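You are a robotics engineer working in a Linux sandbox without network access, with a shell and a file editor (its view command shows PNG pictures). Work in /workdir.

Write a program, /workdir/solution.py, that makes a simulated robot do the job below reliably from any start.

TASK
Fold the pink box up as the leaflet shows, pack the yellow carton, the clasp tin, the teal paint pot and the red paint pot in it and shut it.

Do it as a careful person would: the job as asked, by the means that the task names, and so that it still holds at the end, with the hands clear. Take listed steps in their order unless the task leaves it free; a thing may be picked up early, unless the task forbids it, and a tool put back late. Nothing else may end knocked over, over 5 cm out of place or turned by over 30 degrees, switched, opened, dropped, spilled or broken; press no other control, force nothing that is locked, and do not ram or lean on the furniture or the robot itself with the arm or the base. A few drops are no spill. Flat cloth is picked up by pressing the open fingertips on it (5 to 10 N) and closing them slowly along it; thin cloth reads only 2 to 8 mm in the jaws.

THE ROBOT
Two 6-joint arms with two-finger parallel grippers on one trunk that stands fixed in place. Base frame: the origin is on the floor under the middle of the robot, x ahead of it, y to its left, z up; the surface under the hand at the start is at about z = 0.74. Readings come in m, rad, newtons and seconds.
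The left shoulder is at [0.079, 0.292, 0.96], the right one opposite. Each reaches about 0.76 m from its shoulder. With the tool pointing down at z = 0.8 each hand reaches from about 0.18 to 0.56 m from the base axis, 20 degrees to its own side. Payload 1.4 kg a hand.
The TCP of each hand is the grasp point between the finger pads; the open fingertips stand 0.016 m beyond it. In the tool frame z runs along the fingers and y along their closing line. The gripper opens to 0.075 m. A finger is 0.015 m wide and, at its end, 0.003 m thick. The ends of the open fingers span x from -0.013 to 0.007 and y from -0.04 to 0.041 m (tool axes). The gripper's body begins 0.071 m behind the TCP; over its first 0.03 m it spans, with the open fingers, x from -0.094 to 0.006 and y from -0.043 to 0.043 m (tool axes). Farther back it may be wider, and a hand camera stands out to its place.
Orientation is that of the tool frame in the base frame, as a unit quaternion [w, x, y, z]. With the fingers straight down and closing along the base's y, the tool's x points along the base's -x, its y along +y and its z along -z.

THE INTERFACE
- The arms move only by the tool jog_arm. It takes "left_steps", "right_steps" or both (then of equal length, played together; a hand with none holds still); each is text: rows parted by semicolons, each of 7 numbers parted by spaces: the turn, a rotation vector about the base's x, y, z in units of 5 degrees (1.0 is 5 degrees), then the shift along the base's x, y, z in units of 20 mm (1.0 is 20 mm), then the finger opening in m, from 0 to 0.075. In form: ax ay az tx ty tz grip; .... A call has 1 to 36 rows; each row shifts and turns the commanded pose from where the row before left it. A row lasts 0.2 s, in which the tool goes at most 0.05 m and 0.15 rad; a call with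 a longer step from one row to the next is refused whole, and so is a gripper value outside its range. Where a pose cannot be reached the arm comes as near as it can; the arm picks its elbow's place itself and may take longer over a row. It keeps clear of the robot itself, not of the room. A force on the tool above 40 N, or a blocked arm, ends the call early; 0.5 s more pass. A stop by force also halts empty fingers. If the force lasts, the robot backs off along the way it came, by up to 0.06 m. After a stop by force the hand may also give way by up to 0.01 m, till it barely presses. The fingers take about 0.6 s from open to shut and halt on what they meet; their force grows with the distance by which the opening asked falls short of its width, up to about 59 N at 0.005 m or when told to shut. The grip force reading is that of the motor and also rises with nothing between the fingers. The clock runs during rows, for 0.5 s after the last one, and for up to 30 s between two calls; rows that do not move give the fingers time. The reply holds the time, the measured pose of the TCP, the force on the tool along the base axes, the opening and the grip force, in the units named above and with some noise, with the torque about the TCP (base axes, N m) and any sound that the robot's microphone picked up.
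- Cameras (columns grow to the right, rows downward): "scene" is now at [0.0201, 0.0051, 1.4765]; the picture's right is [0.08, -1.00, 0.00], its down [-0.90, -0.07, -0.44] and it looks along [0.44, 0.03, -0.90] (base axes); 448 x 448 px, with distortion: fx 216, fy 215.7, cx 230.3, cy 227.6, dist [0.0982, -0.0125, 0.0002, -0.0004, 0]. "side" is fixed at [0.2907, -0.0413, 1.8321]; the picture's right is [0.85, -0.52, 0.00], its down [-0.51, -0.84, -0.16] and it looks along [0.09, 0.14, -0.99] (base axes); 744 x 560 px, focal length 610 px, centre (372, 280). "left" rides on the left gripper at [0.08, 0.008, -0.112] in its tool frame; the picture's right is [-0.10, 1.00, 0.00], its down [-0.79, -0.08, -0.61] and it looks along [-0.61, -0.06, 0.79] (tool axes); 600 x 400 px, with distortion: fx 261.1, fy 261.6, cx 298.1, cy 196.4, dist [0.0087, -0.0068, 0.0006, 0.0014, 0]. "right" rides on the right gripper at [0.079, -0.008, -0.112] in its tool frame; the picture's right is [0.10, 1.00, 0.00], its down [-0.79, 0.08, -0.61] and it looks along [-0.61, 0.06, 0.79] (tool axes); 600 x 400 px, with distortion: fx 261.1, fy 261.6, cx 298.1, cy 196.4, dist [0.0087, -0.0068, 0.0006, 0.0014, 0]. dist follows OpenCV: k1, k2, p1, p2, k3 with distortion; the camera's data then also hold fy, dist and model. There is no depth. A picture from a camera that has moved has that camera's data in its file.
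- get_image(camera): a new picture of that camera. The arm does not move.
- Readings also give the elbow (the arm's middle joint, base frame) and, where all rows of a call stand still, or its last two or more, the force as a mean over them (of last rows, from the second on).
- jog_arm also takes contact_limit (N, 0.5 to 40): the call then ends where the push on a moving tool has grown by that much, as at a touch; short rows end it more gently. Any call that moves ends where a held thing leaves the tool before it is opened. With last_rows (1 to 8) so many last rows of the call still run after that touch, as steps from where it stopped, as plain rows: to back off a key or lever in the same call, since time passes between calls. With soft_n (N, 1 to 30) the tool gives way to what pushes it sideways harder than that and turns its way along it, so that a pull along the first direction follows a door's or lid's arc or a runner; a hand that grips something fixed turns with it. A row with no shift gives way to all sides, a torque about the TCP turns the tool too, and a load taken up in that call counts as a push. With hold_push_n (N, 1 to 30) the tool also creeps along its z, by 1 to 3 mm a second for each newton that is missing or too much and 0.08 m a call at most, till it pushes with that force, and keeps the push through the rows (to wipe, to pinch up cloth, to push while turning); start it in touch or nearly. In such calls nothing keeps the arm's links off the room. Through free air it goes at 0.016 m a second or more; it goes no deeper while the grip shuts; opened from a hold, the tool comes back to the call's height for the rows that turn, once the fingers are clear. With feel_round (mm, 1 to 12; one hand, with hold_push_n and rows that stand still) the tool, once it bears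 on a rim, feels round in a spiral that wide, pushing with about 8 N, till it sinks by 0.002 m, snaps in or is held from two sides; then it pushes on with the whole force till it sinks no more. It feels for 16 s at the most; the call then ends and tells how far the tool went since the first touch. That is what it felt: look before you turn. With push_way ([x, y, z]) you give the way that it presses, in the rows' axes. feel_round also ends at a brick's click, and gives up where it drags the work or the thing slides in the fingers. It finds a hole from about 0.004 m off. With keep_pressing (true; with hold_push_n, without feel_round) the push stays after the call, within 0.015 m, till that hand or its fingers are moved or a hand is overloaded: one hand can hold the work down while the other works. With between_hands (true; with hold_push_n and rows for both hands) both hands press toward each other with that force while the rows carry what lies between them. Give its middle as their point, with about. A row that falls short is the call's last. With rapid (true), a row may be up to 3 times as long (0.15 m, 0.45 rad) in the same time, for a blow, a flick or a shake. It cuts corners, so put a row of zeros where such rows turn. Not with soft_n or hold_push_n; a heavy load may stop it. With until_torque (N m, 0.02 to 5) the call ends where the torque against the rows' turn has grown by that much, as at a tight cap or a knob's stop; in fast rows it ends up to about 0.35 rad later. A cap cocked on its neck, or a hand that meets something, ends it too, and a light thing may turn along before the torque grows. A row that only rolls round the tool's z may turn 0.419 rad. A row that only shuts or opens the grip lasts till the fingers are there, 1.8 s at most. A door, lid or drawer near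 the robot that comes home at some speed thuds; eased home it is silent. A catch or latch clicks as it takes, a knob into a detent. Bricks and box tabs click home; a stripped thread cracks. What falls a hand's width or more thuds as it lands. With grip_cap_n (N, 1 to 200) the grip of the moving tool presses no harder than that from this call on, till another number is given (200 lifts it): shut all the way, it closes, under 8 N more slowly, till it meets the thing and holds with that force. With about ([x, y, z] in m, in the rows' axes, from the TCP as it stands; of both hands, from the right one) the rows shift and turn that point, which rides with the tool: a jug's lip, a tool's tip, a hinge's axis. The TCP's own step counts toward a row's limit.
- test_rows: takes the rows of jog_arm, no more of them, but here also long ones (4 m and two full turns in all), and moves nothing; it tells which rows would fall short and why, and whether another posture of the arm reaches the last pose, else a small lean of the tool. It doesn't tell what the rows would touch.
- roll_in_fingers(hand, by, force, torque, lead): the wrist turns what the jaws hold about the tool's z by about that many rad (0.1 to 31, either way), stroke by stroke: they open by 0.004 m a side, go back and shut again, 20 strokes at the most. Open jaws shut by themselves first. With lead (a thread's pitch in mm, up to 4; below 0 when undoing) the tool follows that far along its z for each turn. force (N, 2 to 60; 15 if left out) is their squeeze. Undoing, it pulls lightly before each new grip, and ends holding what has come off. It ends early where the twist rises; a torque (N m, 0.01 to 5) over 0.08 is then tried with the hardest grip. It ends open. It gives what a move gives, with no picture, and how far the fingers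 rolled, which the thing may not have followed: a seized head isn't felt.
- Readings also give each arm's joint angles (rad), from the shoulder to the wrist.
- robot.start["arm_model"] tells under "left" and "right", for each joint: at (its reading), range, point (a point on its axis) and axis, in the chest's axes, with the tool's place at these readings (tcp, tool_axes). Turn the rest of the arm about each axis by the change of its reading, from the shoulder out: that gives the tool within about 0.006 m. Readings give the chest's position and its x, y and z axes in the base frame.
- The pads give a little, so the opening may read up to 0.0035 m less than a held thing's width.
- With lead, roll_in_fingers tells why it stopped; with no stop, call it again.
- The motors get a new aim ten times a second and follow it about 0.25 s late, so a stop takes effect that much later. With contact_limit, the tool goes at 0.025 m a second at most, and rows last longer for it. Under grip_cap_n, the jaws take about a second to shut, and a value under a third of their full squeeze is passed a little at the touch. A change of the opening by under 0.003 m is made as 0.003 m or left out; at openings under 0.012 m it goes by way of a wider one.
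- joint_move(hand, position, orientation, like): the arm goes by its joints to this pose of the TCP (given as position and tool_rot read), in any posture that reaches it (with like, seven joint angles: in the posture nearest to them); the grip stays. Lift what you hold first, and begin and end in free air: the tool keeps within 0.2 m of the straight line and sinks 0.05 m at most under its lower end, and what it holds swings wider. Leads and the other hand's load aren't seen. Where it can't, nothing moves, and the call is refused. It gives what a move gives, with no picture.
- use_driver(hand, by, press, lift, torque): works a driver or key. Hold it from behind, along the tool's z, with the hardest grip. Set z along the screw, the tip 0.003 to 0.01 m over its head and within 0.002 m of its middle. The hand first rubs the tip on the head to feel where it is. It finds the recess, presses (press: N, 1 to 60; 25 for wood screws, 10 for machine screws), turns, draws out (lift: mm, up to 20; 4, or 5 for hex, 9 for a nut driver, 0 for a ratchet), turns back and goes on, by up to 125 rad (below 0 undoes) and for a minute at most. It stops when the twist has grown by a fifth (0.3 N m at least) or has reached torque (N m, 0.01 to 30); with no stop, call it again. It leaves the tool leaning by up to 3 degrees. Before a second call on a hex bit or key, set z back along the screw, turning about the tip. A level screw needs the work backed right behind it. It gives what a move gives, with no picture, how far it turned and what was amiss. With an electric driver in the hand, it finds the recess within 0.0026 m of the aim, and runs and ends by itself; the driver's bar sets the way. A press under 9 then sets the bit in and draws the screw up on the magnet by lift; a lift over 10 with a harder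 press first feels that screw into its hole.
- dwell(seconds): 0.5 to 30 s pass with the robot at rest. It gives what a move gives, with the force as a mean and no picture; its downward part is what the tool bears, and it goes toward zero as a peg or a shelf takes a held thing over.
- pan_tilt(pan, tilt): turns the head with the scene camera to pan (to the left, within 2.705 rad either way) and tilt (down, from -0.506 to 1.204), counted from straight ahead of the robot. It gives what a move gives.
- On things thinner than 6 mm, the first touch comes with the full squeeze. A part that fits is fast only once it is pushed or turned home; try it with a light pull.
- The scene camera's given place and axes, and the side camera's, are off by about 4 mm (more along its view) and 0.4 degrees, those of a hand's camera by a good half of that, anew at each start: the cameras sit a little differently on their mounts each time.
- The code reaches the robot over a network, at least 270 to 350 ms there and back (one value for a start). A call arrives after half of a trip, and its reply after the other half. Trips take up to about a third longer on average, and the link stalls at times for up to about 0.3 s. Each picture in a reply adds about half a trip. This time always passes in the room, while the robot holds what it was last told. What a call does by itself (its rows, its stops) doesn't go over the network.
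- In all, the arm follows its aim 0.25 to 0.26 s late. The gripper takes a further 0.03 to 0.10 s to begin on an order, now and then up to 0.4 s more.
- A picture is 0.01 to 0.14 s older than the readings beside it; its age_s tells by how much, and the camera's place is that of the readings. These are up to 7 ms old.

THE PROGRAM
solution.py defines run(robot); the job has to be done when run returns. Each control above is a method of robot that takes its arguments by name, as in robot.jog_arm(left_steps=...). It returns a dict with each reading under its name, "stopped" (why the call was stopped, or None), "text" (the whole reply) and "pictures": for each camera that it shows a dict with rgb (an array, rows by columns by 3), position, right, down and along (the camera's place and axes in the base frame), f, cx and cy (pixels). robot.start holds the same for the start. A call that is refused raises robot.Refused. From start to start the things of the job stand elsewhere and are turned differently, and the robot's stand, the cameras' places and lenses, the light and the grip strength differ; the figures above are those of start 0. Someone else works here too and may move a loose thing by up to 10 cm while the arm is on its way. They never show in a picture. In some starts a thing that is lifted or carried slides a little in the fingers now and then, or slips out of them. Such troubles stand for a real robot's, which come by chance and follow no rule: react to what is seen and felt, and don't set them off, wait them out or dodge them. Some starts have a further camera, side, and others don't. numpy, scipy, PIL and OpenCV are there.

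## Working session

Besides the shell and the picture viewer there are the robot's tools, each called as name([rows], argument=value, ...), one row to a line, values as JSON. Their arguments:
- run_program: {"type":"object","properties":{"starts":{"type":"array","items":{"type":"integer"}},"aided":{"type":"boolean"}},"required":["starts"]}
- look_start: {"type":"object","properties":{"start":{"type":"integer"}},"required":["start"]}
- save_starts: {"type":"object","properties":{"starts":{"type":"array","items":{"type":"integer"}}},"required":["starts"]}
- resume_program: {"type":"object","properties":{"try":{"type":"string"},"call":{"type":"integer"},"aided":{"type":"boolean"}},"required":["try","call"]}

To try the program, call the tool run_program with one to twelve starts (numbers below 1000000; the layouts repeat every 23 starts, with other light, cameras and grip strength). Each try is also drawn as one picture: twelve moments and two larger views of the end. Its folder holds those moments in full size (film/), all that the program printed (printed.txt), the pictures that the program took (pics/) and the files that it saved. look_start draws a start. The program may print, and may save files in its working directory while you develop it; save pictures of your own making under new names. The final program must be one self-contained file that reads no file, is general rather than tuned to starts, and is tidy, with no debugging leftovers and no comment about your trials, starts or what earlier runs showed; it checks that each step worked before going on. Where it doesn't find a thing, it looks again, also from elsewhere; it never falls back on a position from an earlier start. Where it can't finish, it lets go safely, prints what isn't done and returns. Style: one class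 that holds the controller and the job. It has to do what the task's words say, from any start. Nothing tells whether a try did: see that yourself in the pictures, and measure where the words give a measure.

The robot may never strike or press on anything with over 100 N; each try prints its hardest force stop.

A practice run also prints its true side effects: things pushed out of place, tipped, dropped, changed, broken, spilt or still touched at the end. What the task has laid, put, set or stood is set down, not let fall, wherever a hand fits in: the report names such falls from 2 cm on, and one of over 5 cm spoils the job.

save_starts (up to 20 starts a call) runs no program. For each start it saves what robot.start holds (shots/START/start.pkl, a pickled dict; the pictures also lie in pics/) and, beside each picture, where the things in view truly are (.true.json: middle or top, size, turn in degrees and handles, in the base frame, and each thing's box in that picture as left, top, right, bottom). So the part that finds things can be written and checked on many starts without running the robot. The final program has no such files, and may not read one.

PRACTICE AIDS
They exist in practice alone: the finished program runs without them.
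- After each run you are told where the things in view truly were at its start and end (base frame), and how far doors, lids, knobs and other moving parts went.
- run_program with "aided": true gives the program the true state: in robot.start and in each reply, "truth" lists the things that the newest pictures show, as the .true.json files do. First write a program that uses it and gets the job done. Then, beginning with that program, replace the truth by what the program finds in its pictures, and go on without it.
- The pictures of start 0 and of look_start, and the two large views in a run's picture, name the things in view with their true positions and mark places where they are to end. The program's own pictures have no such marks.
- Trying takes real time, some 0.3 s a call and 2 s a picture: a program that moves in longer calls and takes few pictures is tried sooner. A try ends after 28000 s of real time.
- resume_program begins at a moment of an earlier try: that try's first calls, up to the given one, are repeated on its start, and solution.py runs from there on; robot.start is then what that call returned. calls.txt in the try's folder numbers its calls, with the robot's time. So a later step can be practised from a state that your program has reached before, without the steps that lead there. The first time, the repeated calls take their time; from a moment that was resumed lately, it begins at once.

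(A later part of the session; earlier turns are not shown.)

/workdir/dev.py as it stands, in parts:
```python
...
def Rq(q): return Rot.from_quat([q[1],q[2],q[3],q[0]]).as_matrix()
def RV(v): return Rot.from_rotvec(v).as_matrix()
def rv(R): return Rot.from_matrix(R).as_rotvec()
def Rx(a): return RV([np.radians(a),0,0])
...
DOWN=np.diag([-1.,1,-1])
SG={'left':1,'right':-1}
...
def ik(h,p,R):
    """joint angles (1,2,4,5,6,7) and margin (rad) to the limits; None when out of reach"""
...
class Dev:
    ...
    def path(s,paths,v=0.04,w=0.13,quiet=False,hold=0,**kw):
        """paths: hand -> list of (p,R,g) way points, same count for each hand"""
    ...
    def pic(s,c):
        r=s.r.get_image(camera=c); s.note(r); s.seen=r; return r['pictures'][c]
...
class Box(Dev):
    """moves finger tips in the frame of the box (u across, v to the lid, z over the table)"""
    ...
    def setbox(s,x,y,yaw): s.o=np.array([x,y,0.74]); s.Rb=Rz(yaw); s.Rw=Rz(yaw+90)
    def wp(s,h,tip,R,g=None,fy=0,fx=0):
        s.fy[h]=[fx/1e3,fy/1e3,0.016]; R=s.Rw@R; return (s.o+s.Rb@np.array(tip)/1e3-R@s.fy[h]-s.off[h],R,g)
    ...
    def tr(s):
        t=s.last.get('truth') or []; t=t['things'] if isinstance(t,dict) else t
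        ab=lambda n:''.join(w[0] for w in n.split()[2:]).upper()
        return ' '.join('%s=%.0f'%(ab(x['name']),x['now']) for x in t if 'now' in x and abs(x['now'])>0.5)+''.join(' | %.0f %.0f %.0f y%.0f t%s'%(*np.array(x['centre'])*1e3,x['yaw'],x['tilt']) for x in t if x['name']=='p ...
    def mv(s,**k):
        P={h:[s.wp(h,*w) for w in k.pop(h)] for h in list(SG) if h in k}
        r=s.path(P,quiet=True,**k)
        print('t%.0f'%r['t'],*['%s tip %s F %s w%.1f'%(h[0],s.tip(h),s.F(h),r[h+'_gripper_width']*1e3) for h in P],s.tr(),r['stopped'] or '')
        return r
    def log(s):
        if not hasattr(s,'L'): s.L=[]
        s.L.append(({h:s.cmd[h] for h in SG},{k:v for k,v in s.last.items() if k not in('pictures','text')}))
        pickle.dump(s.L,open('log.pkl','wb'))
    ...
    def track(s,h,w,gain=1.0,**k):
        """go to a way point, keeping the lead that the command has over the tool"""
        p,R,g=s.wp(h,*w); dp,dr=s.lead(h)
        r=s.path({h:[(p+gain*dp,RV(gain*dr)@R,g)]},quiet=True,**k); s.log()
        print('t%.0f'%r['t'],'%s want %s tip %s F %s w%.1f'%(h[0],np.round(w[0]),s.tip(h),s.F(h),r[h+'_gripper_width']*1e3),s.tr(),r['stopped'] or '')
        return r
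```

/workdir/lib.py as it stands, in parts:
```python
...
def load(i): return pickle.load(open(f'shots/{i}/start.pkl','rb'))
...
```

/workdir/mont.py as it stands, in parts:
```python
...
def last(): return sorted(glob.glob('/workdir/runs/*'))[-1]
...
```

resume_program(try="012_start1", call=24, aided=true)

```text
start 1: the program ran to its end; ended at 64 s after 28 calls; force stops 0; side effects: none; picture: runs/013_start1/film.png
truly, at the start (base frame, m): pink box middle [0.461, 0.035, 0.741], turned -91.0 degrees; yellow carton middle [0.366, -0.161, 0.753], turned -152.0 degrees; pink box inside top [0.462, 0.035, 0.743], turned -91.0 degrees; clasp tin middle [0.68, -0.177, 0.751], turned 92.0 degrees; teal paint pot middle [0.405, 0.264, 0.756], turned -136.0 degrees; red paint pot middle [0.564, 0.198, 0.756], turned 179.0 degrees; folded t-shirt middle [0.45, -0.513, 0.771], turned -89.0 degrees; folded t-shirt middle [0.441, -0.51, 0.75], turned -91.0 degrees; pink box left front ear middle [0.367, 0.146, 0.741], turned to -0.0 degrees (shut 90.0, open 0.0); pink box inner wall middle [0.315, 0.039, 0.741], turned to 0.0 degrees (shut 90.0, open 0.0); pink box wall top middle [0.341, 0.038, 0.741], turned to -0.0 degrees (shut 90.0, open 0.0); pink box front wall middle [0.367, 0.037, 0.741], turned to -0.0 degrees (shut 90.0, open 0.0); pink box left side middle [0.464, 0.144, 0.741], turned to 0.0 degrees (shut 90.0, open 0.0); pink box right front ear middle [0.361, -0.072, 0.741], turned to -0.0 degrees (shut 90.0, open 0.0); pink box left back ear middle [0.557, 0.141, 0.741], turned to 0.0 degrees (shut 90.0, open 0.0); green clay dish middle [0.34, 0.476, 0.751], turned -90.0 degrees
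truly, at the end (base frame, m): pink box middle [0.461, 0.036, 0.741], turned -92.0 degrees; yellow carton middle [0.366, -0.161, 0.753], turned -152.0 degrees; pink box inside top [0.462, 0.036, 0.743], turned -92.0 degrees; clasp tin middle [0.68, -0.177, 0.751], turned 92.0 degrees; teal paint pot middle [0.405, 0.264, 0.756], turned -136.0 degrees; red paint pot middle [0.564, 0.198, 0.756], turned 179.0 degrees; pink box left side middle [0.463, 0.13, 0.763], turned to 70.2 degrees (shut 90.0, open 0.0); pink box left back ear middle [0.557, 0.127, 0.763], turned to 0.5 degrees (shut 90.0, open 0.0); pink box left front ear middle [0.366, 0.132, 0.763], turned to -0.3 degrees (shut 90.0, open 0.0); pink box back wall middle [0.555, 0.033, 0.742], turned to 0.0 degrees (shut 90.0, open 0.0); pink box front wall middle [0.366, 0.038, 0.742], turned to 0.5 degrees (shut 90.0, open 0.0); pink box wall top middle [0.34, 0.039, 0.742], turned to -0.0 degrees (shut 90.0, open 0.0); pink box right side middle [0.458, -0.074, 0.742], turned to 0.3 degrees (shut 90.0, open 0.0); pink box inner wall middle [0.315, 0.04, 0.742], turned to -0.0 degrees (shut 90.0, open 0.0); pink box right back ear middle [0.551, -0.076, 0.742], turned to 0.0 degrees (shut 90.0, open 0.0); pink box right front ear middle [0.361, -0.071, 0.742], turned to -0.0 degrees (shut 90.0, open 0.0)
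truly, parts that move: pink box left front ear turns from 90 (shut) to 0 (open) degrees: -0 at the start, -0.3 to 0.1 on the way, -0.3 at the end; pink box inner wall turns from 90 (shut) to 0 (open) degrees: 0 at the start, 0 to 0 on the way, -0 at the end; pink box wall top turns from 90 (shut) to 0 (open) degrees: -0 at the start, -0 to -0 on the way, -0 at the end; pink box front wall turns from 90 (shut) to 0 (open) degrees: -0 at the start, -0 to 3.5 on the way, 0.5 at the end; pink box left side turns from 90 (shut) to 0 (open) degrees: 0 at the start, 0 to 128.3 on the way, 70.2 at the end; pink box right front ear turns from 90 (shut) to 0 (open) degrees: -0 at the start, -0 to -0 on the way, -0 at the end; pink box left back ear turns from 90 (shut) to 0 (open) degrees: 0 at the start, 0 to 0.7 on the way, 0.5 at the end; pink box right side turns from 90 (shut) to 0 (open) degrees: 0 at the start, 0 to 14 on the way, 0.3 at the end
0 r tip [-36.1  -2.   29.9] F [-3.6 -3.1  0.7] w0.0 LS=12 LBE=1 FW=1 | 460 35 742 y-92 t0 
t36 l tip [-151.3    1.     4. ] F [-5.7 -0.9  2.8] w0.0 r tip [-37.3  -4.8   0.7] F [-5.9 -8.  17.3] w0.0 LS=12 FW=1 LBE=1 | 460 35 741 y-92 t0 
t38 l want [-124    0    1] tip [-132.     1.3    2. ] F [4.2 4.8 0.7] w0.0 LS=12 LBE=1 FW=1 | 460 35 741 y-92 t0 
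t40 l want [-124.    0.   10.] tip [-130.3    1.     6. ] F [ 4.7  7.7 -2.7] w0.0 LS=16 LBE=1 FW=1 | 460 35 741 y-92 t0 
t41 l want [-122.    0.   16.] tip [-127.     0.8   13.6] F [ 1.   9.4 -0.7] w0.0 LS=26 LBE=1 FW=1 | 460 35 741 y-92 t0 
t42 l want [-118.    0.   22.] tip [-121.8    0.8   19.3] F [ 6.2 10.2  1.2] w0.0 LS=36 LBE=1 FW=1 | 460 35 741 y-92 t0 
t43 l want [-114.    0.   28.] tip [-108.7   -0.3   28.9] F [ 2.7  5.4 -1.1] w0.0 LS=60 LBE=1 FW=1 | 460 35 741 y-92 t0 
t44 l want [-109.    0.   32.] tip [-107.4   -0.3   30.4] F [ 0.   3.9 -5.1] w0.0 LS=62 LBE=1 FW=1 | 460 35 741 y-92 t0 
t46 l want [-103.    0.   35.] tip [-102.1    0.    35.9] F [ 5.3  3.3 -5.2] w0.0 LS=74 LBE=1 FW=1 | 460 35 741 y-92 t0 
t47 l tip [-143.4    4.3   23.9] F [-2.  -0.8  1.4] w0.0 LS=35 FW=1 LBE=1 | 460 35 741 y-92 t0 
t49 l want [-115    0   10] tip [-121.5    2.8   13.9] F [1.4 2.  1.6] w0.0 LS=37 LBE=1 FW=1 | 461 35 741 y-92 t0 
t50 l want [-112.    0.   18.] tip [-114.6    0.6   14.1] F [ 5.9  3.2 -1.1] w0.0 LS=44 LBE=1 FW=1 | 461 35 741 y-92 t0 
t51 l want [-106.    0.   24.] tip [-107.5    0.6   20.9] F [ 7.1  2.3 -4.8] w0.0 LS=57 LBE=1 FW=1 | 460 35 741 y-92 t0 
t53 l want [-100.    0.   28.] tip [-103.7    0.    24. ] F [ 4.7  4.3 -3.6] w0.0 LS=64 LBE=1 FW=1 | 460 35 741 y-92 t0 
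t54 l want [-92.   0.  31.] tip [-96.2   0.1  30. ] F [ 0.7  5.9 -3.1] w0.0 LS=82 LBE=1 FW=1 | 460 35 741 y-92 t0 
t55 l want [-86.   0.  31.] tip [-82.8  -1.3  35. ] F [ 5.3  3.  -2.2] w0.0 LS=107 LBE=1 FW=1 | 460 35 741 y-92 t0 
t56 l want [-81.   0.  31.] tip [-76.7  -2.1  36.1] F [-7.3  4.1  1.8] w0.0 LS=115 LBE=1 FW=1 | 460 35 741 y-92 t0 
t57 l want [-77.   0.  29.] tip [-72.9  -1.9  33.4] F [-7.9  2.7  4.2] w0.0 LS=122 LBE=1 FW=1 | 460 35 741 y-92 t0 
t58 l want [-74.   0.  28.] tip [-71.   -1.7  31.4] F [-4.1  2.1  5.6] w0.0 LS=127 LBE=1 FW=1 | 461 35 741 y-92 t0 
t59 l want [-74.   0.  28.] tip [-72.5  -0.1  28.5] F [0.2 1.2 3.9] w0.0 LS=128 | 461 35 741 y-92 t0 
t61 l tip [-124.4    2.1   37.8] F [ 1.9 -0.3 -3.2] w0.0 LS=70 | 461 36 741 y-92 t0 
t63 r tip [-33.6  -1.9  81.6] F [-5.1 -3.4 -1. ] w0.0 LS=70 | 461 36 741 y-92 t0
```

```bash
cd /workdir && cat > solution.py <<'EOF'
import sys; sys.path.insert(0,'/workdir')
from dev import *
def run(robot):
    d=Box(robot); d.setbox(0.461,0.036,-91.7)
    L=Rx(-35)@DOWN; R=Rx(25)@DOWN
    d.mv(left=[((-115,0,25),L,0)],right=[((-10,0,25),R,0)]); d.log()
    d.mv(right=[((-10,0,-12),R,0)],v=0.01); d.log()
    d.pic('side')
    arc=lambda a,r:((-86.5-r*np.cos(np.radians(a))-3*np.sin(np.radians(a)),0,1+r*np.sin(np.radians(a))-3*np.cos(np.radians(a))),L,0)
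    for top in (140,160,180):
        for a in (90,115,top-10,top): d.track('left',arc(a,30),gain=0.5,v=0.01)
        if top==180:
            d.track('left',((-56,0,-5),L,0),gain=0)
            robot.dwell(seconds=5)
        d.mv(left=[arc(120,30),arc(70,30)],v=0.02); d.log()
    d.pic('left')
    # bend it back with the right hand, the left one holding
    d.mv(left=[((-115,0,90),L,0),((-20,40,90),Rx(-10)@DOWN,0)],right=[((-10,0,60),R,0),((40,-40,90),R,0)])
    d.mv(left=[((-20,40,-12),Rx(-10)@DOWN,0)],v=0.02)
    d.mv(left=[((-20,40,90),Rx(-10)@DOWN,0),((-160,0,120),L,0)])
    d.mv(right=[((-55,0,90),R,0),((-55,0,28),R,0)])
    d.pic('side')
EOF
python3 mont.py -r 013 -c 2 -w 700 -o m
```

```text
/workdir/runs/013_start1 6
```

View /workdir/v/m.png

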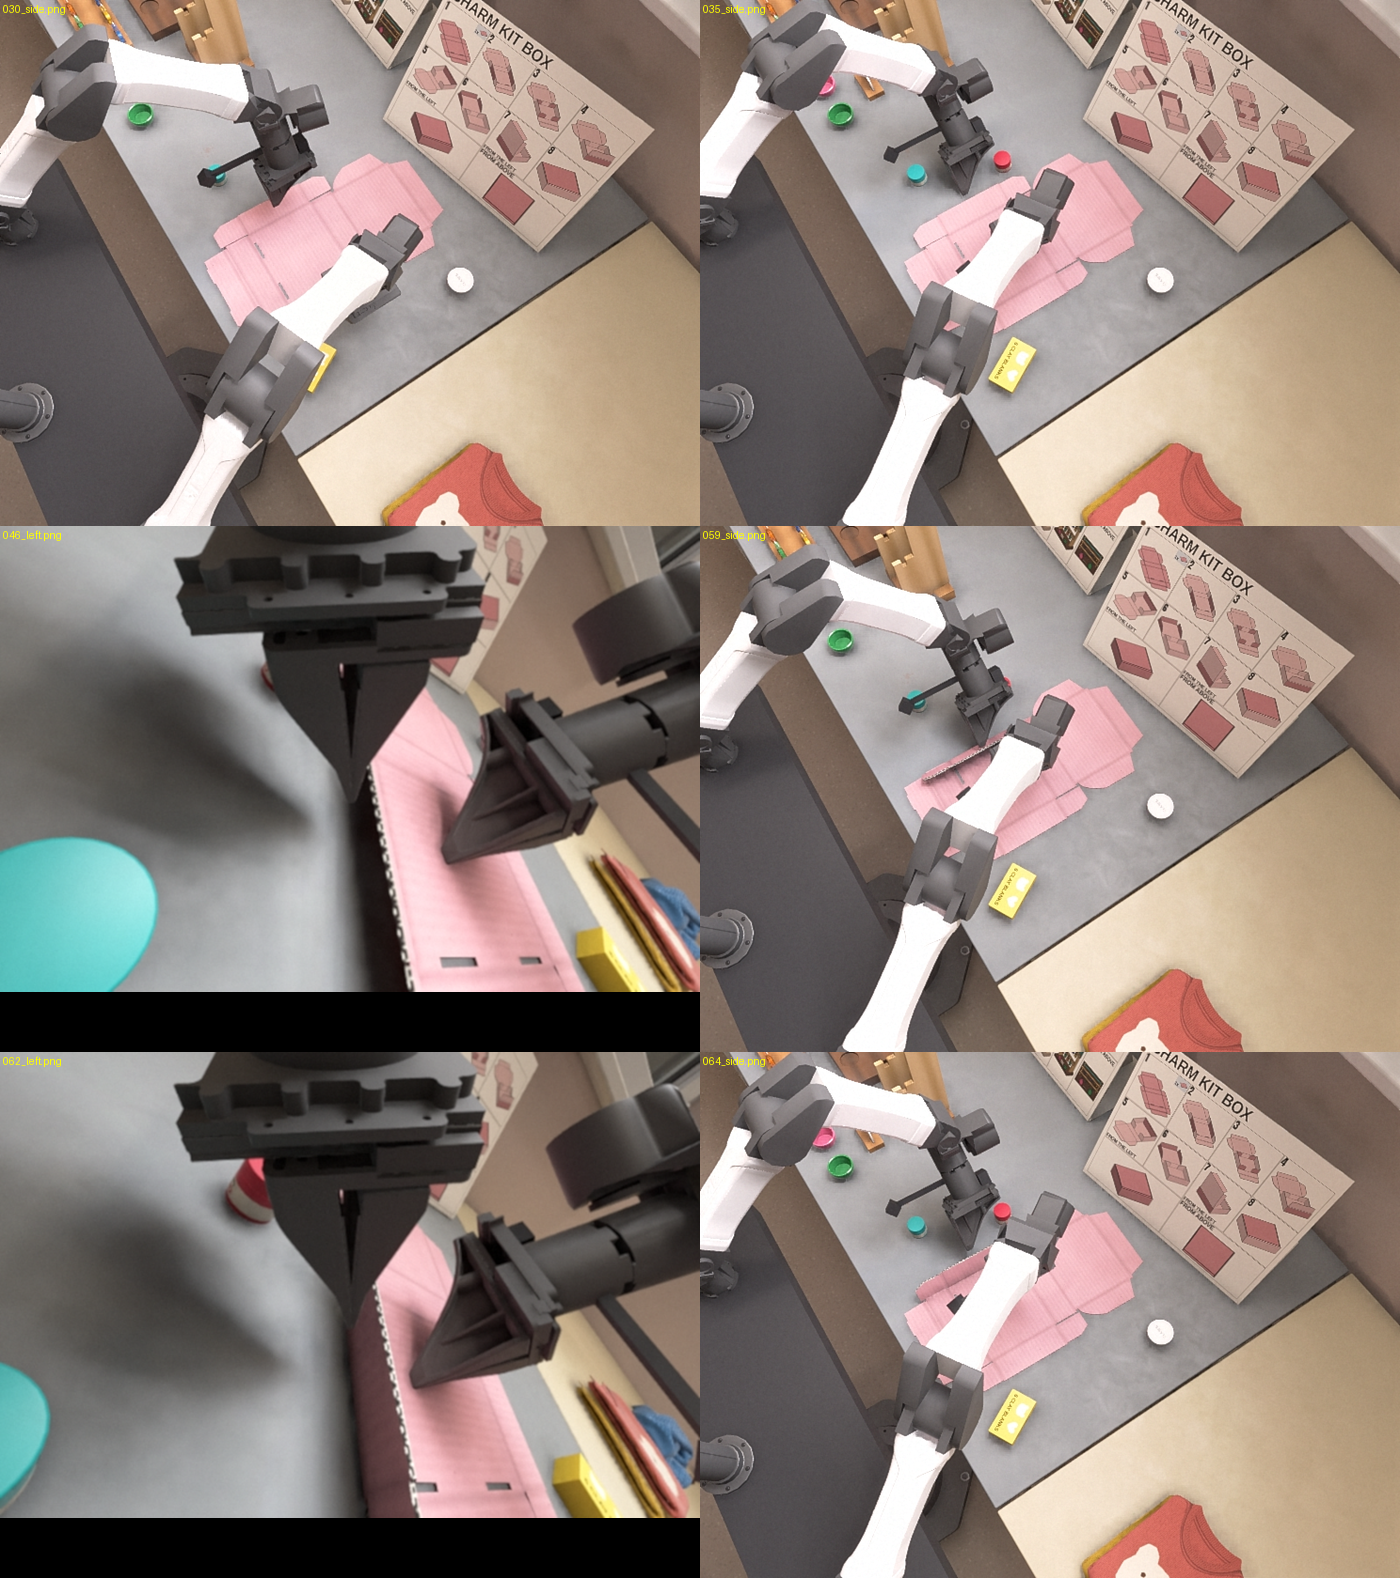

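```bash
cd /workdir && cat > solution.py <<'EOF'
import sys; sys.path.insert(0,'/workdir')
from dev import *
def run(robot):
    d=Box(robot); d.setbox(0.461,0.036,-91.7)
    L=Rx(-35)@DOWN; R=Rx(30)@DOWN
    d.mv(left=[((-115,0,25),L,0)],right=[((0,0,25),R,0)]); d.log()
    d.mv(right=[((0,0,-12),R,0)],v=0.01); d.log()
    d.pic('side')
    arc=lambda a,r,o=3,L=L:((-86.5-r*np.cos(np.radians(a))-o*np.sin(np.radians(a)),0,1+r*np.sin(np.radians(a))-o*np.cos(np.radians(a))),L,0)
    for top in (140,160,180):
        for a in (90,115,top-10,top): d.track('left',arc(a,30),gain=0.5,v=0.01)
        if top==180:
            d.track('left',((-56,0,-5),L,0),gain=0)
            robot.dwell(seconds=5)
        d.mv(left=[arc(120,30),arc(70,30)],v=0.02); d.log()
    L=Rx(-10)@DOWN
    d.mv(left=[((-115,0,70),L,0),((-55,0,70),L,0),((-55,0,25),L,0)])
    for top in (70,45,20,0):
        for a in (top+25,top+10,top): d.track('left',arc(a,32,-5,L),gain=0.5,v=0.01)
        d.mv(left=[arc(70,30,-5,L),arc(120,30,-5,L)],v=0.02); d.log()
    d.pic('side')
EOF
tail -1 runs/013_start1/calls.txt
```

```text
52 63.2 s get_image
```

resume_program(try="013_start1", call=52, aided=true)

```text
start 1: the program ran to its end; ended at 117 s after 38 calls; force stops 0; side effects: kit box is still touched; picture: runs/014_start1/film.png
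truly, at the start (base frame, m): pink box middle [0.461, 0.035, 0.741], turned -91.0 degrees; yellow carton middle [0.366, -0.161, 0.753], turned -152.0 degrees; pink box inside top [0.462, 0.035, 0.743], turned -91.0 degrees; clasp tin middle [0.68, -0.177, 0.751], turned 92.0 degrees; teal paint pot middle [0.405, 0.264, 0.756], turned -136.0 degrees; red paint pot middle [0.564, 0.198, 0.756], turned 179.0 degrees; folded t-shirt middle [0.45, -0.513, 0.771], turned -89.0 degrees; folded t-shirt middle [0.441, -0.51, 0.75], turned -91.0 degrees; pink box left front ear middle [0.367, 0.146, 0.741], turned to -0.0 degrees (shut 90.0, open 0.0); pink box inner wall middle [0.315, 0.039, 0.741], turned to 0.0 degrees (shut 90.0, open 0.0); pink box wall top middle [0.341, 0.038, 0.741], turned to -0.0 degrees (shut 90.0, open 0.0); pink box front wall middle [0.367, 0.037, 0.741], turned to -0.0 degrees (shut 90.0, open 0.0); pink box left side middle [0.464, 0.144, 0.741], turned to 0.0 degrees (shut 90.0, open 0.0); pink box right front ear middle [0.361, -0.072, 0.741], turned to -0.0 degrees (shut 90.0, open 0.0); pink box left back ear middle [0.557, 0.141, 0.741], turned to 0.0 degrees (shut 90.0, open 0.0); green clay dish middle [0.34, 0.476, 0.751], turned -90.0 degrees
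truly, at the end (base frame, m): pink box middle [0.463, 0.053, 0.741], turned -92.0 degrees; yellow carton middle [0.366, -0.161, 0.753], turned -152.0 degrees; pink box inside top [0.465, 0.053, 0.743], turned -92.0 degrees; clasp tin middle [0.68, -0.177, 0.751], turned 92.0 degrees; teal paint pot middle [0.405, 0.264, 0.756], turned -136.0 degrees; red paint pot middle [0.564, 0.198, 0.756], turned 179.0 degrees; pink box left side middle [0.467, 0.143, 0.764], turned to 80.6 degrees (shut 90.0, open 0.0); pink box back wall middle [0.557, 0.049, 0.741], turned to 0.0 degrees (shut 90.0, open 0.0); pink box right side middle [0.459, -0.056, 0.742], turned to 0.3 degrees (shut 90.0, open 0.0); pink box front wall middle [0.369, 0.056, 0.742], turned to 0.3 degrees (shut 90.0, open 0.0); pink box left back ear middle [0.556, 0.154, 0.761], turned to -34.0 degrees (shut 90.0, open 0.0); pink box left front ear middle [0.374, 0.16, 0.761], turned to -30.0 degrees (shut 90.0, open 0.0); pink box wall top middle [0.343, 0.057, 0.742], turned to -0.0 degrees (shut 90.0, open 0.0); pink box right back ear middle [0.553, -0.06, 0.742], turned to 0.1 degrees (shut 90.0, open 0.0); pink box right front ear middle [0.362, -0.053, 0.742], turned to 0.0 degrees (shut 90.0, open 0.0); pink box inner wall middle [0.318, 0.058, 0.742], turned to -0.0 degrees (shut 90.0, open 0.0)
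truly, parts that move: pink box left front ear turns from 90 (shut) to 0 (open) degrees: -0 at the start, -78.9 to 0.1 on the way, -30 at the end; pink box inner wall turns from 90 (shut) to 0 (open) degrees: 0 at the start, 0 to 0 on the way, -0 at the end; pink box wall top turns from 90 (shut) to 0 (open) degrees: -0 at the start, -0 to -0 on the way, -0 at the end; pink box front wall turns from 90 (shut) to 0 (open) degrees: -0 at the start, -0 to 0.9 on the way, 0.3 at the end; pink box left side turns from 90 (shut) to 0 (open) degrees: 0 at the start, 0 to 161.1 on the way, 80.6 at the end; pink box right front ear turns from 90 (shut) to 0 (open) degrees: -0 at the start, -0 to -0 on the way, 0 at the end; pink box left back ear turns from 90 (shut) to 0 (open) degrees: 0 at the start, -78.9 to 0.7 on the way, -34 at the end; pink box right side turns from 90 (shut) to 0 (open) degrees: 0.3 at the start, 0.3 to 0.3 on the way, 0.3 at the end
 [0.9 3.5 1.9] w0.0 LS=121 LBE=-9 LFE=-9 | 461 39 741 y-91 t0 
t83 l want [-57.   0.   9.] tip [-66.2  -0.9  17.5] F [-0.4 15.6 16.7] w0.0 LS=146 LBE=-26 LFE=-26 | 461 39 741 y-91 t0 
t85 l want [-56.   0.   4.] tip [-62.3  -1.3  10.5] F [-1.2 16.9 21.5] w0.0 LS=161 LBE=-75 LFE=-75 | 461 38 741 y-91 t0 
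t86 l want [-56   0  -5] tip [-62.8  -1.4   9.8] F [-0.3 15.4 24. ] w0.0 LS=161 LBE=-79 LFE=-79 | 461 38 741 y-91 t0 
t93 l tip [-97.5   1.4  27.8] F [-0.5 -0.3 -0.6] w0.0 LS=96 LBE=-44 LFE=-44 | 461 38 741 y-91 t0 
t96 l tip [-54.6   0.3  27.4] F [0.3 0.1 1.9] w0.0 LS=96 LBE=-44 LFE=-44 | 461 38 741 y-91 t0 
t97 l want [-79.   0.  32.] tip [-78.1  -0.4  28.5] F [ 2.5 -0.7 -1.8] w0.0 LS=96 LBE=-44 LFE=-44 | 461 39 741 y-91 t0 
t98 l want [-87.   0.  33.] tip [-86.9  -1.4  31.3] F [ 6.8 -3.7 -1.2] w0.0 LS=91 LBE=-44 LFE=-44 | 461 39 741 y-91 t0 
t99 l want [-93.   0.  33.] tip [-92.3  -1.1  31.5] F [ 4.9 -1.9 -1.6] w0.0 LS=85 LBE=-44 LFE=-44 | 461 39 741 y-91 t0 
t100 l tip [-66.5   0.6  24.9] F [-7.8  2.5  0.9] w0.0 LS=85 LBE=-44 LFE=-44 | 461 39 741 y-91 t0 
t102 l want [-93.   0.  33.] tip [-92.7   0.7  30.6] F [ 6.9 -2.9 -1.5] w0.0 LS=84 LBE=-44 LFE=-44 | 461 39 741 y-91 t0 
t103 l want [-101.    0.   30.] tip [-97.5   1.8  30.3] F [ 7.6 -4.1  1.2] w0.0 LS=82 LBE=-44 LFE=-40 | 461 42 741 y-92 t0 
t104 l want [-106.    0.   27.] tip [-99.3   1.6  29.9] F [ 0.9 -2.6  1.5] w0.0 LS=82 LBE=-44 LFE=-39 | 462 43 741 y-92 t0 
t105 l tip [-65.4   1.2  25.5] F [-8.8  2.7  1.1] w0.0 LS=82 LBE=-44 LFE=-39 | 462 43 741 y-92 t0 
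t107 l want [-106.    0.   27.] tip [-99.5  -1.2  25.5] F [-5.  -1.5 -1.1] w0.0 LS=82 LBE=-42 LFE=-37 | 462 46 741 y-92 t0 
t108 l want [-112.    0.   21.] tip [-102.8   -0.6   24.8] F [ 5.7 -5.9  2.4] w0.0 LS=82 LBE=-39 LFE=-35 | 462 48 741 y-92 t0 
t109 l want [-115.    0.   17.] tip [-104.8   -0.3   23.8] F [-6.5 -3.4  8.6] w0.0 LS=81 LBE=-38 LFE=-33 | 463 49 741 y-92 t0 
t111 l tip [-65.1   0.5  26.9] F [-6.4  3.2  1.1] w0.0 LS=82 LBE=-38 LFE=-34 | 463 49 741 y-92 t0 
t113 l want [-113.    0.   19.] tip [-105.1   -2.8   20.4] F [ 4.7 -5.4  0.9] w0.0 LS=80 LFE=-31 LBE=-35 | 463 52 742 y-92 t0 
t114 l want [-117.    0.   11.] tip [-105.5   -2.4   18.2] F [ 4.5 -7.4  7.6] w0.0 LS=80 LFE=-30 LBE=-34 | 463 52 741 y-92 t0 
t115 l want [-118.    0.    6.] tip [-104.7   -1.8   14.9] F [-5.2 -6.2 14.4] w0.0 LS=80 LFE=-30 LBE=-34 | 463 53 741 y-92 t0 
t117 l tip [-69.7   0.2  24.3] F [-2.9  1.8  1.3] w0.0 LS=81 LBE=-34 LFE=-30 | 463 53 741 y-92 t0
```

```bash
cd /workdir && head -18 runs/014_start1/printed.txt; python3 mont.py -r 014 -c 2 -w 700 -o m
```

```text
t65 l tip [-114.7   -1.7   24.8] F [ 0.9  0.8 -0.4] w0.0 r tip [ 2.  -0.1 22.5] F [ 6.6  3.9 -2.9] w0.0 LS=70 | 461 36 741 y-92 t0 
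t66 r tip [-1.8  0.5  0.9] F [-0.7 -3.9 12.5] w0.0 LS=70 | 461 38 741 y-91 t0 
t68 l want [-90.   0.  31.] tip [-95.7  -1.2  27.8] F [-5.5  2.7 -0.9] w0.0 LS=91 | 461 38 741 y-91 t0 
t70 l want [-77.   0.  29.] tip [-81.    0.8  29.4] F [6.5 2.4 0.1] w0.0 LS=118 | 461 38 741 y-91 t0 
t71 l want [-70.   0.  26.] tip [-75.2   0.5  25.3] F [-1.7  4.5  3.1] w0.0 LS=130 | 461 38 741 y-91 t0 
t72 l want [-65.   0.  23.] tip [-71.9   0.5  23.2] F [-3.8  7.3  5.5] w0.0 LS=136 LBE=-2 LFE=-2 | 461 38 741 y-91 t0 
t73 l tip [-100.5   -0.9   25.4] F [ 4.7 -0.1 -1.8] w0.0 LS=82 LBE=-1 LFE=-1 | 461 38 741 y-91 t0 
t74 l want [-90.   0.  31.] tip [-93.9  -0.4  28.5] F [-4.   2.9  0. ] w0.0 LS=95 LBE=-1 LFE=-1 | 461 38 741 y-91 t0 
t76 l want [-77.   0.  29.] tip [-80.3  -0.8  28. ] F [-1.9  4.3  1. ] w0.0 LS=120 LBE=-1 LFE=-1 | 461 39 741 y-91 t0 
t77 l want [-62.   0.  19.] tip [-70.7  -1.6  20.9] F [-4.9 10.6  8.7] w0.0 LS=139 LBE=-7 LFE=-7 | 461 39 741 y-91 t0 
t78 l want [-59.   0.  14.] tip [-67.5  -2.2  17.7] F [-3.1 15.2 15.5] w0.0 LS=145 LBE=-21 LFE=-21 | 461 38 741 y-91 t0 
t79 l tip [-100.1   -0.7   26.4] F [ 3.5 -0.3 -0.7] w0.0 LS=85 LBE=-9 LFE=-9 | 461 38 741 y-91 t0 
t81 l want [-90.   0.  31.] tip [-93.2  -0.6  30.4] F [-3.9  0.6 -0.3] w0.0 LS=96 LBE=-9 LFE=-9 | 461 39 741 y-91 t0 
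t82 l want [-77.   0.  29.] tip [-79.4   0.8  28.6] F [0.9 3.5 1.9] w0.0 LS=121 LBE=-9 LFE=-9 | 461 39 741 y-91 t0 
t83 l want [-57.   0.   9.] tip [-66.2  -0.9  17.5] F [-0.4 15.6 16.7] w0.0 LS=146 LBE=-26 LFE=-26 | 461 39 741 y-91 t0 
t85 l want [-56.   0.   4.] tip [-62.3  -1.3  10.5] F [-1.2 16.9 21.5] w0.0 LS=161 LBE=-75 LFE=-75 | 461 38 741 y-91 t0 
t86 l want [-56   0  -5] tip [-62.8  -1.4   9.8] F [-0.3 15.4 24. ] w0.0 LS=161 LBE=-79 LFE=-79 | 461 38 741 y-91 t0 
t93 l tip [-97.5   1.4  27.8] F [-0.5 -0.3 -0.6] w0.0 LS=96 LBE=-44 LFE=-44 | 461 38 741 y-91 t0 
/workdir/runs/014_start1 3
```

View /workdir/v/m.png

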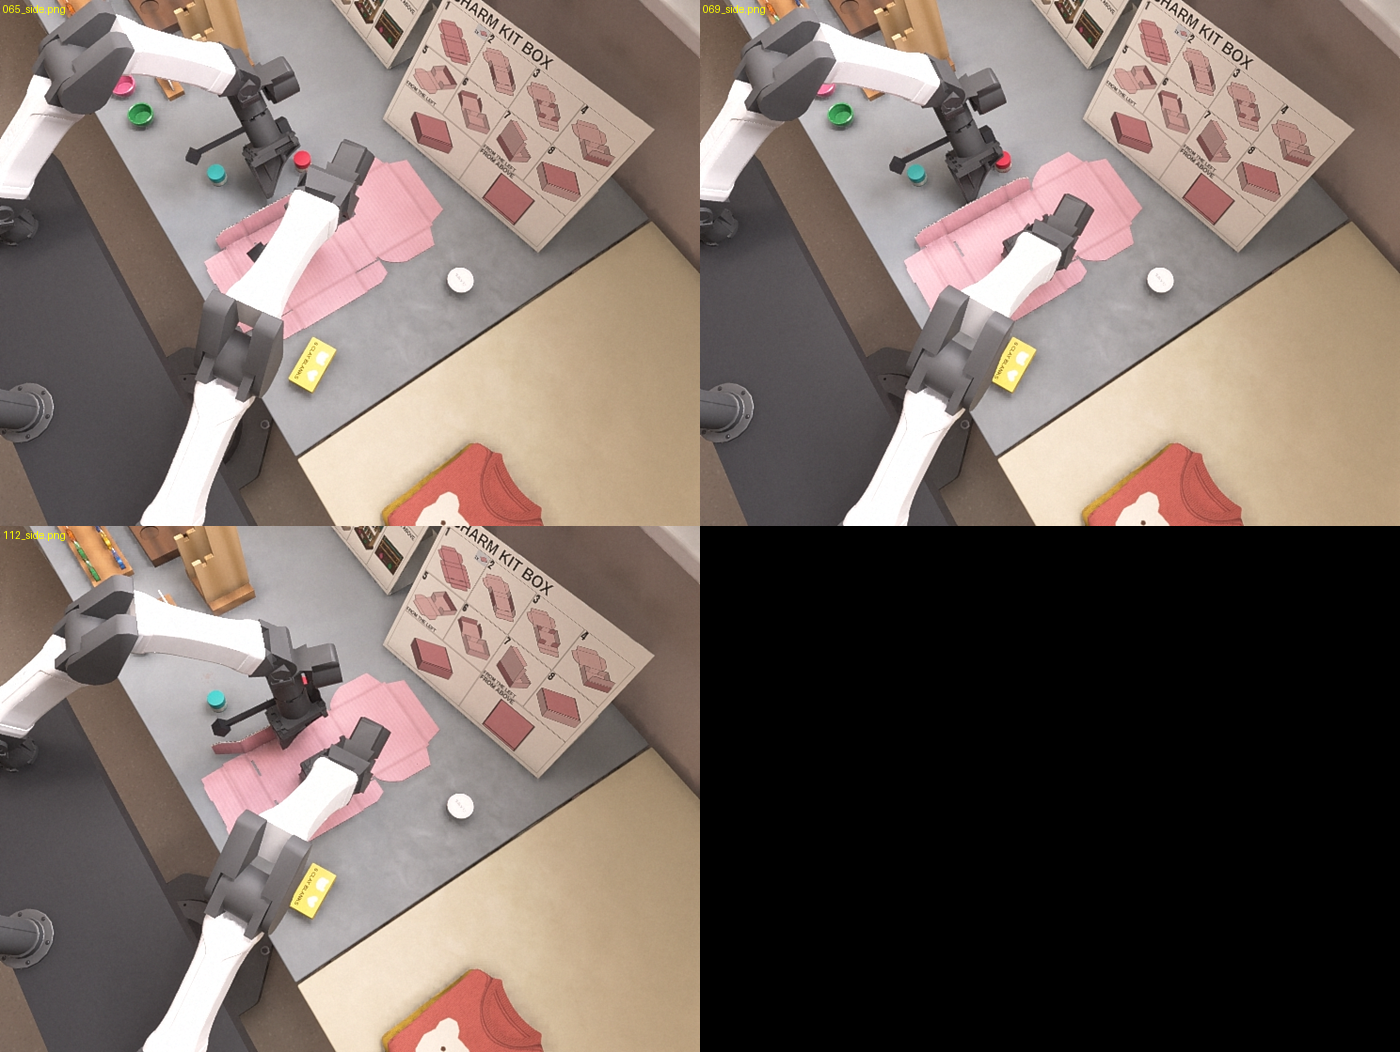

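```bash
cd /workdir && cat > solution.py <<'EOF'
import sys; sys.path.insert(0,'/workdir')
from dev import *
def run(robot):
    d=Box(robot); d.setbox(0.461,0.036,-91.7)
    L=Rx(-35)@DOWN; R=Rx(30)@DOWN; L2=Rx(-10)@DOWN
    d.mv(left=[((-115,0,25),L,0)],right=[((0,0,25),R,0)])
    d.mv(right=[((0,0,-16),R,0)],v=0.01)
    d.pic('side')
    arc=lambda a,r,o=3,L=L:((-86.5-r*np.cos(np.radians(a))-o*np.sin(np.radians(a)),0,1+r*np.sin(np.radians(a))-o*np.cos(np.radians(a))),L,0)
    def A():
        t=d.last['truth']; t=t['things'] if isinstance(t,dict) else t
        return [x['now'] for x in t if x['name']=='pink box left side'][0]
    def m(ws,v=0.02,hold=0):
        d.path({'left':[d.wp('left',*w) for w in ws]},quiet=True,v=v,hold=hold); return A()
    for top,T in ((125,0),(125,0),(125,20),(125,0)):
        a=m([arc(90,30),arc(top,30)],0.01,2)
        if T: d.last=robot.dwell(seconds=T)
        b=A(); c=m([arc(90,30),arc(55,30)]); d.last=robot.dwell(seconds=3)
        print('fold',a,'held',T,b,'rest',c,A())
    d.last=robot.dwell(seconds=30); print('30 s later',A())
    m([((-115,0,70),L2,0),((-55,0,70),L2,0),((-55,0,25),L2,0)])
    for top in (65,50,30,10,-10):
        a=m([arc(max(top+30,60),32,-5,L2),arc(top+15,32,-5,L2),arc(top,32,-5,L2)],0.01,2)
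        c=m([arc(top+30,30,-5,L2),arc(120,30,-5,L2)]); d.last=robot.dwell(seconds=2)
        print('back',a,'rest',c,A(),d.tr())
    d.last=robot.dwell(seconds=20); print('20 s later',A())
EOF
```

```text
(no output)
```

resume_program(try="013_start1", call=52, aided=true)

```text
start 1: the program ran to its end; ended at 205 s after 34 calls; force stops 0; side effects: kit box is still touched; picture: runs/015_start1/film.png
truly, at the start (base frame, m): pink box middle [0.461, 0.035, 0.741], turned -91.0 degrees; yellow carton middle [0.366, -0.161, 0.753], turned -152.0 degrees; pink box inside top [0.462, 0.035, 0.743], turned -91.0 degrees; clasp tin middle [0.68, -0.177, 0.751], turned 92.0 degrees; teal paint pot middle [0.405, 0.264, 0.756], turned -136.0 degrees; red paint pot middle [0.564, 0.198, 0.756], turned 179.0 degrees; folded t-shirt middle [0.45, -0.513, 0.771], turned -89.0 degrees; folded t-shirt middle [0.441, -0.51, 0.75], turned -91.0 degrees; pink box left front ear middle [0.367, 0.146, 0.741], turned to -0.0 degrees (shut 90.0, open 0.0); pink box inner wall middle [0.315, 0.039, 0.741], turned to 0.0 degrees (shut 90.0, open 0.0); pink box wall top middle [0.341, 0.038, 0.741], turned to -0.0 degrees (shut 90.0, open 0.0); pink box front wall middle [0.367, 0.037, 0.741], turned to -0.0 degrees (shut 90.0, open 0.0); pink box left side middle [0.464, 0.144, 0.741], turned to 0.0 degrees (shut 90.0, open 0.0); pink box right front ear middle [0.361, -0.072, 0.741], turned to -0.0 degrees (shut 90.0, open 0.0); pink box left back ear middle [0.557, 0.141, 0.741], turned to 0.0 degrees (shut 90.0, open 0.0); green clay dish middle [0.34, 0.476, 0.751], turned -90.0 degrees
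truly, at the end (base frame, m): pink box middle [0.461, 0.044, 0.741], turned -91.0 degrees; yellow carton middle [0.366, -0.161, 0.753], turned -152.0 degrees; pink box inside top [0.463, 0.044, 0.743], turned -91.0 degrees; clasp tin middle [0.68, -0.177, 0.751], turned 92.0 degrees; teal paint pot middle [0.405, 0.264, 0.756], turned -136.0 degrees; red paint pot middle [0.564, 0.198, 0.756], turned 179.0 degrees; pink box left side middle [0.463, 0.145, 0.759], turned to 50.6 degrees (shut 90.0, open 0.0); pink box back wall middle [0.555, 0.042, 0.741], turned to 0.1 degrees (shut 90.0, open 0.0); pink box right side middle [0.459, -0.065, 0.742], turned to 0.3 degrees (shut 90.0, open 0.0); pink box front wall middle [0.367, 0.046, 0.742], turned to 0.2 degrees (shut 90.0, open 0.0); pink box left back ear middle [0.557, 0.143, 0.759], turned to 0.3 degrees (shut 90.0, open 0.0); pink box left front ear middle [0.366, 0.147, 0.759], turned to -0.3 degrees (shut 90.0, open 0.0); pink box wall top middle [0.341, 0.047, 0.742], turned to -0.0 degrees (shut 90.0, open 0.0); pink box right back ear middle [0.553, -0.067, 0.742], turned to 0.1 degrees (shut 90.0, open 0.0); pink box right front ear middle [0.362, -0.063, 0.742], turned to 0.1 degrees (shut 90.0, open 0.0); pink box inner wall middle [0.316, 0.047, 0.742], turned to -0.0 degrees (shut 90.0, open 0.0)
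truly, parts that move: pink box left front ear turns from 90 (shut) to 0 (open) degrees: -0 at the start, -0.3 to -0 on the way, -0.3 at the end; pink box inner wall turns from 90 (shut) to 0 (open) degrees: 0 at the start, 0 to 0 on the way, -0 at the end; pink box wall top turns from 90 (shut) to 0 (open) degrees: -0 at the start, -0 to -0 on the way, -0 at the end; pink box front wall turns from 90 (shut) to 0 (open) degrees: -0 at the start, -0 to 0.5 on the way, 0.2 at the end; pink box left side turns from 90 (shut) to 0 (open) degrees: 0 at the start, 0 to 130.2 on the way, 50.6 at the end; pink box right front ear turns from 90 (shut) to 0 (open) degrees: -0 at the start, -0 to 0.1 on the way, 0.1 at the end; pink box left back ear turns from 90 (shut) to 0 (open) degrees: 0 at the start, 0 to 0.5 on the way, 0.3 at the end; pink box back wall turns from 90 (shut) to 0 (open) degrees: 0 at the start, 0 to 0.1 on the way, 0.1 at the end
t65 l tip [-114.6   -1.7   24.8] F [ 1.3  0.8 -0.5] w0.0 r tip [ 2.2  0.  22.6] F [ 5.9  3.5 -2.3] w0.0 LS=70 | 461 36 741 y-92 t0 
t66 r tip [-4.   0.  -0.1] F [-4.  -7.  15.7] w0.0 LS=70 | 461 40 741 y-91 t0 
fold 123.5 held 0 123.5 rest 70.9 70.6
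fold 123.3 held 0 123.3 rest 71.1 70.7
fold 126.8 held 20 128.2 rest 76.4 75.9
fold 130.2 held 0 130.2 rest 77.0 76.4
30 s later 76.4
back 76.4 rest 76.4 76.4 LS=76 | 461 43 741 y-91 t0
back 75.0 rest 75.0 75.0 LS=75 | 461 43 741 y-91 t0
back 62.2 rest 62.2 62.2 LS=62 | 461 43 741 y-91 t0
back 45.2 rest 61.2 61.2 LS=61 | 461 44 741 y-91 t0
back 26.6 rest 50.6 50.6 LS=51 | 461 44 741 y-91 t0
20 s later 50.6
```

```bash
cd /workdir && cat kin.py | head -40; cat > stiff.py <<'EOF'
from dev import *
import glob
def fk(h,q):
    """pose and Jacobian from the six joint angles"""
    s=SG[h]; az=-s*q[0]; er=np.array([np.cos(az),np.sin(az),0]); et=np.array([-er[1],er[0],0]); ez=np.array([0,0,1.])
    p1=np.array([0.06,0.3*s,0.96]); p2=p1+0.02*er
    d=lambda a:er*np.sin(a)+ez*np.cos(a)
    p4=p2+0.264*d(q[1]); p5=p4+0.25224*d(q[1]+q[2]-0.24017)
    phi=np.pi-q[1]-q[2]-q[3]; f=er*np.sin(phi)-ez*np.cos(phi); W=p5+0.074*f
    a6=er*np.cos(phi)+ez*np.sin(phi); psi=s*(q[4]-np.pi/2); z=f*np.cos(psi)+et*np.sin(psi)
    x=-RV(-z*s*q[5])@a6; R=np.column_stack([x,np.cross(z,x),z]); p=W+R@[0.044,0,0.1663]
    ax=[-s*ez,et,et,et,s*np.cross(f,et),-s*z]; pt=[p1,p2,p4,p5,W,W]
    return p,R,np.array([np.r_[np.cross(a,p-c),a] for a,c in zip(ax,pt)]).T
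if __name__=='__main__':
  X=[];Y=[]
  for f in glob.glob('runs/*/log.pkl'):
    for cmd,r in pickle.load(open(f,'rb')):
        for h in SG:
            q=np.array(r[h+'_joint angles'])[[0,1,3,4,5,6]]
            p,R,J=fk(h,q); qm=ik(h,r[h+'_position'],Rq(r[h+'_tool_rot']))[0]
            qc=ik(h,*cmd[h])[0]; tau=J.T@np.r_[r[h+'_contact_force'],r[h+'_ft_torque']]
            X.append(qm-qc);Y.append(tau)
  print(p-r[h+'_position'],qm-q)
  X=np.array(X);Y=np.array(Y)
  for j in range(6):
    k,b=np.polyfit(X[:,j],Y[:,j],1); print(j,'K %.1f b %.2f res %.3f'%(k,b,np.std(Y[:,j]-k*X[:,j]-b)),'range',X[:,j].min().round(3),X[:,j].max().round(3),'tau',Y[:,j].min().round(2),Y[:,j].max().round(2))
  e=1e-5
  for j in range(6):
    q2=q.copy();q2[j]+=e;p2,R2,_=fk(h,q2);print(np.abs(np.r_[p2-p,rv(R2@R.T)]/e-J[:,j]).max().round(3),end=' ')
EOF
python3 stiff.py
```

```text
import numpy as np
from scipy.spatial.transform import Rotation as Rot
def rot(axis,a):
    x,y,z=axis; K=np.array([[0,-z,y],[z,0,-x],[-y,x,0]])
    return np.eye(3)+np.sin(a)*K+(1-np.cos(a))*K@K
class Arm:
    def __init__(s,m,chest=np.array([0,0,0.96])):
        k=[i for i in range(7) if np.linalg.norm(m['axis'][i])>0.5]; s.k=k
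        s.at=np.array(m['at'])[k]; s.rng=np.array(m['range'])[k]
        s.pt=np.array(m['point'])[k]+chest; s.ax=np.array(m['axis'])[k]; s.ax/=np.linalg.norm(s.ax,axis=1)[:,None]
        s.tcp=np.array(m['tcp'])+chest; s.R0=Rot.from_matrix(np.array(m['tool_axes']).T).as_matrix()
    def fk(s,q,full=False):
        R=np.eye(3);t=np.zeros(3);P=[];A=[]
        for i in range(6):
            P.append(R@s.pt[i]+t);A.append(R@s.ax[i])
            Ri=rot(s.ax[i],q[i]-s.at[i]); t=t+R@(s.pt[i]-Ri@s.pt[i]); R=R@Ri
        p=R@s.tcp+t
        if full: return p,R@s.R0,np.array(P),np.array(A)
        return p,R@s.R0
    def ik(s,p,R,q=None,it=60,lim=True):
        q=(s.at if q is None else np.array(q)).copy()
        for _ in range(it):
            pc,Rc,P,A=s.fk(q,True)
            e=np.r_[p-pc,0.2*Rot.from_matrix(R@Rc.T).as_rotvec()]
            if e@e<1e-10: break
            J=np.vstack([np.cross(A,pc-P).T,0.2*A.T])
            d=J.T@np.linalg.solve(J@J.T+1e-4*np.eye(6),e)
            d*=min(1,0.4/np.abs(d).max())
            q=q+d
            if lim: q=np.clip(q,s.rng[:,0],s.rng[:,1])
        return q,np.linalg.norm(e)Traceback (most recent call last):
  File "/workdir/stiff.py", line 17, in <module>
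    for cmd,r in pickle.load(open(f,'rb')):
        ^^^^^
ValueError: too many values to unpack (expected 2)
```

```bash
cd /workdir && sed -i "s#runs/\*/log.pkl#runs/01[3-9]*/log.pkl#" stiff.py && python3 stiff.py
```

```text
[-0.0001  0.0003  0.0003] [-0.0009  0.0023 -0.0032  0.0028 -0.0014  0.0003]
0 K 181.5 b -0.21 res 1.066 range -0.022 0.012 tau -6.46 3.45
1 K 225.0 b 0.04 res 1.487 range -0.034 0.009 tau -9.32 2.07
2 K -42.6 b -1.16 res 1.448 range -0.021 0.039 tau -3.83 2.68
3 K 17.6 b 0.06 res 0.820 range -0.04 0.069 tau -1.97 2.16
4 K 16.2 b -0.06 res 0.181 range -0.094 0.094 tau -1.44 1.36
5 K 9.9 b 0.03 res 0.069 range -0.039 0.019 tau -0.4 0.27
0.0 0.0 0.0 0.0 0.0 0.0 
```

```bash
cd /workdir && cat > /tmp/a.py <<'EOF'
import sys; sys.path.insert(0,'/workdir')
from stiff import *
np.set_printoptions(precision=2)
for f in sorted(glob.glob('runs/01[34]*/log.pkl')):
    for i,(cmd,r) in enumerate(pickle.load(open(f,'rb'))[:18]):
        for h in SG:
            if h=='right' and i not in (0,1,2,3): continue
            if h=='left' and i%2: continue
            q=np.array(r[h+'_joint angles'])[[0,1,3,4,5,6]]
            p,R,J=fk(h,q); qm=ik(h,r[h+'_position'],Rq(r[h+'_tool_rot']))[0]
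            qc=ik(h,*cmd[h])[0]; tau=J.T@np.r_[r[h+'_contact_force'],r[h+'_ft_torque']]
            print(h[0],i,np.round((qm-qc)*1e3).astype(int),tau,np.array(r[h+'_contact_force']))
EOF
python3 /tmp/a.py
```

```text
l 0 [ -6 -19   8  -6  13   7] [ 0.08 -0.43 -0.08  0.16 -0.09  0.05] [-0.5 -0.1  1.3]
r 0 [-1  2  1 -4  4 -9] [ 0.06  1.18  0.76  0.12  0.26 -0.08] [-0.5 -0.2 -2.5]
r 1 [  3 -28  39 -22  -4  -6] [ 0.18  0.42  1.05  0.99 -0.13 -0.2 ] [-3.6 -3.1  0.7]
l 2 [-10 -13   4   7  14  -3] [ 1.    0.11  1.52  1.3  -0.37  0.13] [-5.7 -0.9  2.8]
r 2 [ -4 -33  14  22 -42   0] [-1.   -7.1  -1.99  1.58 -1.13 -0.03] [-5.9 -8.  17.3]
r 3 [ -4 -32  11  24 -42  -1] [-1.2  -6.19 -1.76  1.39 -0.94  0.02] [-4.5 -7.2 15.1]
l 4 [-18  -3  -8  18  46 -21] [-3.75  0.16 -1.04 -1.    1.22 -0.36] [ 4.7  7.7 -2.7]
l 6 [-22  -3 -11  25  94 -39] [-5.02 -1.52 -2.07 -1.06  1.36 -0.32] [ 6.2 10.2  1.2]
l 8 [-15  -1   1   1  67 -32] [-1.56  2.07  1.02 -0.13  1.06 -0.31] [ 0.   3.9 -5.1]
l 10 [ -6  -2 -19  16   7   0] [ 0.51 -0.15  0.44  0.49 -0.25  0.13] [-2.  -0.8  1.4]
l 12 [-15   4 -21  27  18 -20] [-2.12 -0.64 -1.69 -1.14  0.58 -0.16] [ 5.9  3.2 -1.1]
l 14 [-15  -2  -1   2  55 -31] [-2.44  0.65 -0.76 -0.96  0.98 -0.29] [ 4.7  4.3 -3.6]
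l 16 [-17  -7  -9  30  56 -29] [-2.11  0.05 -1.16 -0.99  0.9  -0.2 ] [ 5.3  3.  -2.2]
l 0 [ 1 -2  6 -1 -3 -8] [-0.4   0.05 -0.16 -0.15  0.11 -0.07] [ 0.9  0.8 -0.4]
r 0 [  0  -7  19 -15  13   8] [-0.7   0.11 -1.54 -1.51  0.51  0.18] [ 6.6  3.9 -2.9]
r 1 [ -6 -22   2  12 -29   8] [-1.36 -5.65 -2.39  0.21 -0.8   0.16] [-0.7 -3.9 12.5]
l 2 [ -5   1   3  10  19 -18] [-0.1   1.36  2.08  1.16  0.2  -0.21] [-5.5  2.7 -0.9]
r 2 [ -6 -21   2  12 -29   8] [-1.41 -5.04 -1.46  0.84 -0.8   0.12] [-2.9 -5.8 12.5]
r 3 [ -6 -21   2  12 -29   8] [-1.31 -4.91 -1.88  0.39 -0.65  0.2 ] [-1.2 -4.  11.3]
l 4 [ -9  -2  -6  23  30 -27] [-1.5  -0.78  0.29  0.64  0.26 -0.08] [-1.7  4.5  3.1]
l 6 [ -1   1  10 -11   2  -7] [-0.73 -0.1  -1.21 -1.    0.33 -0.02] [ 4.7 -0.1 -1.8]
l 8 [  0  -5   6   6  35 -13] [-1.34  0.08  0.72  0.61  0.34 -0.17] [-1.9  4.3  1. ]
l 10 [-15 -12 -14  69  36 -35] [-5.42 -5.24 -0.91  1.65  0.26 -0.27] [-3.1 15.2 15.5]
l 12 [ -1  -2   1   8  19 -14] [ 0.47  0.78  1.33  0.78  0.02 -0.1 ] [-3.9  0.6 -0.3]
l 14 [-15 -24   1  42  20 -27] [-6.12 -6.24 -2.03  1.09  0.33 -0.25] [-0.4 15.6 16.7]
l 16 [-17 -26 -11  63 -11  -9] [-6.13 -9.32 -3.46  1.19 -0.48  0.  ] [-0.3 15.4 24. ]
```

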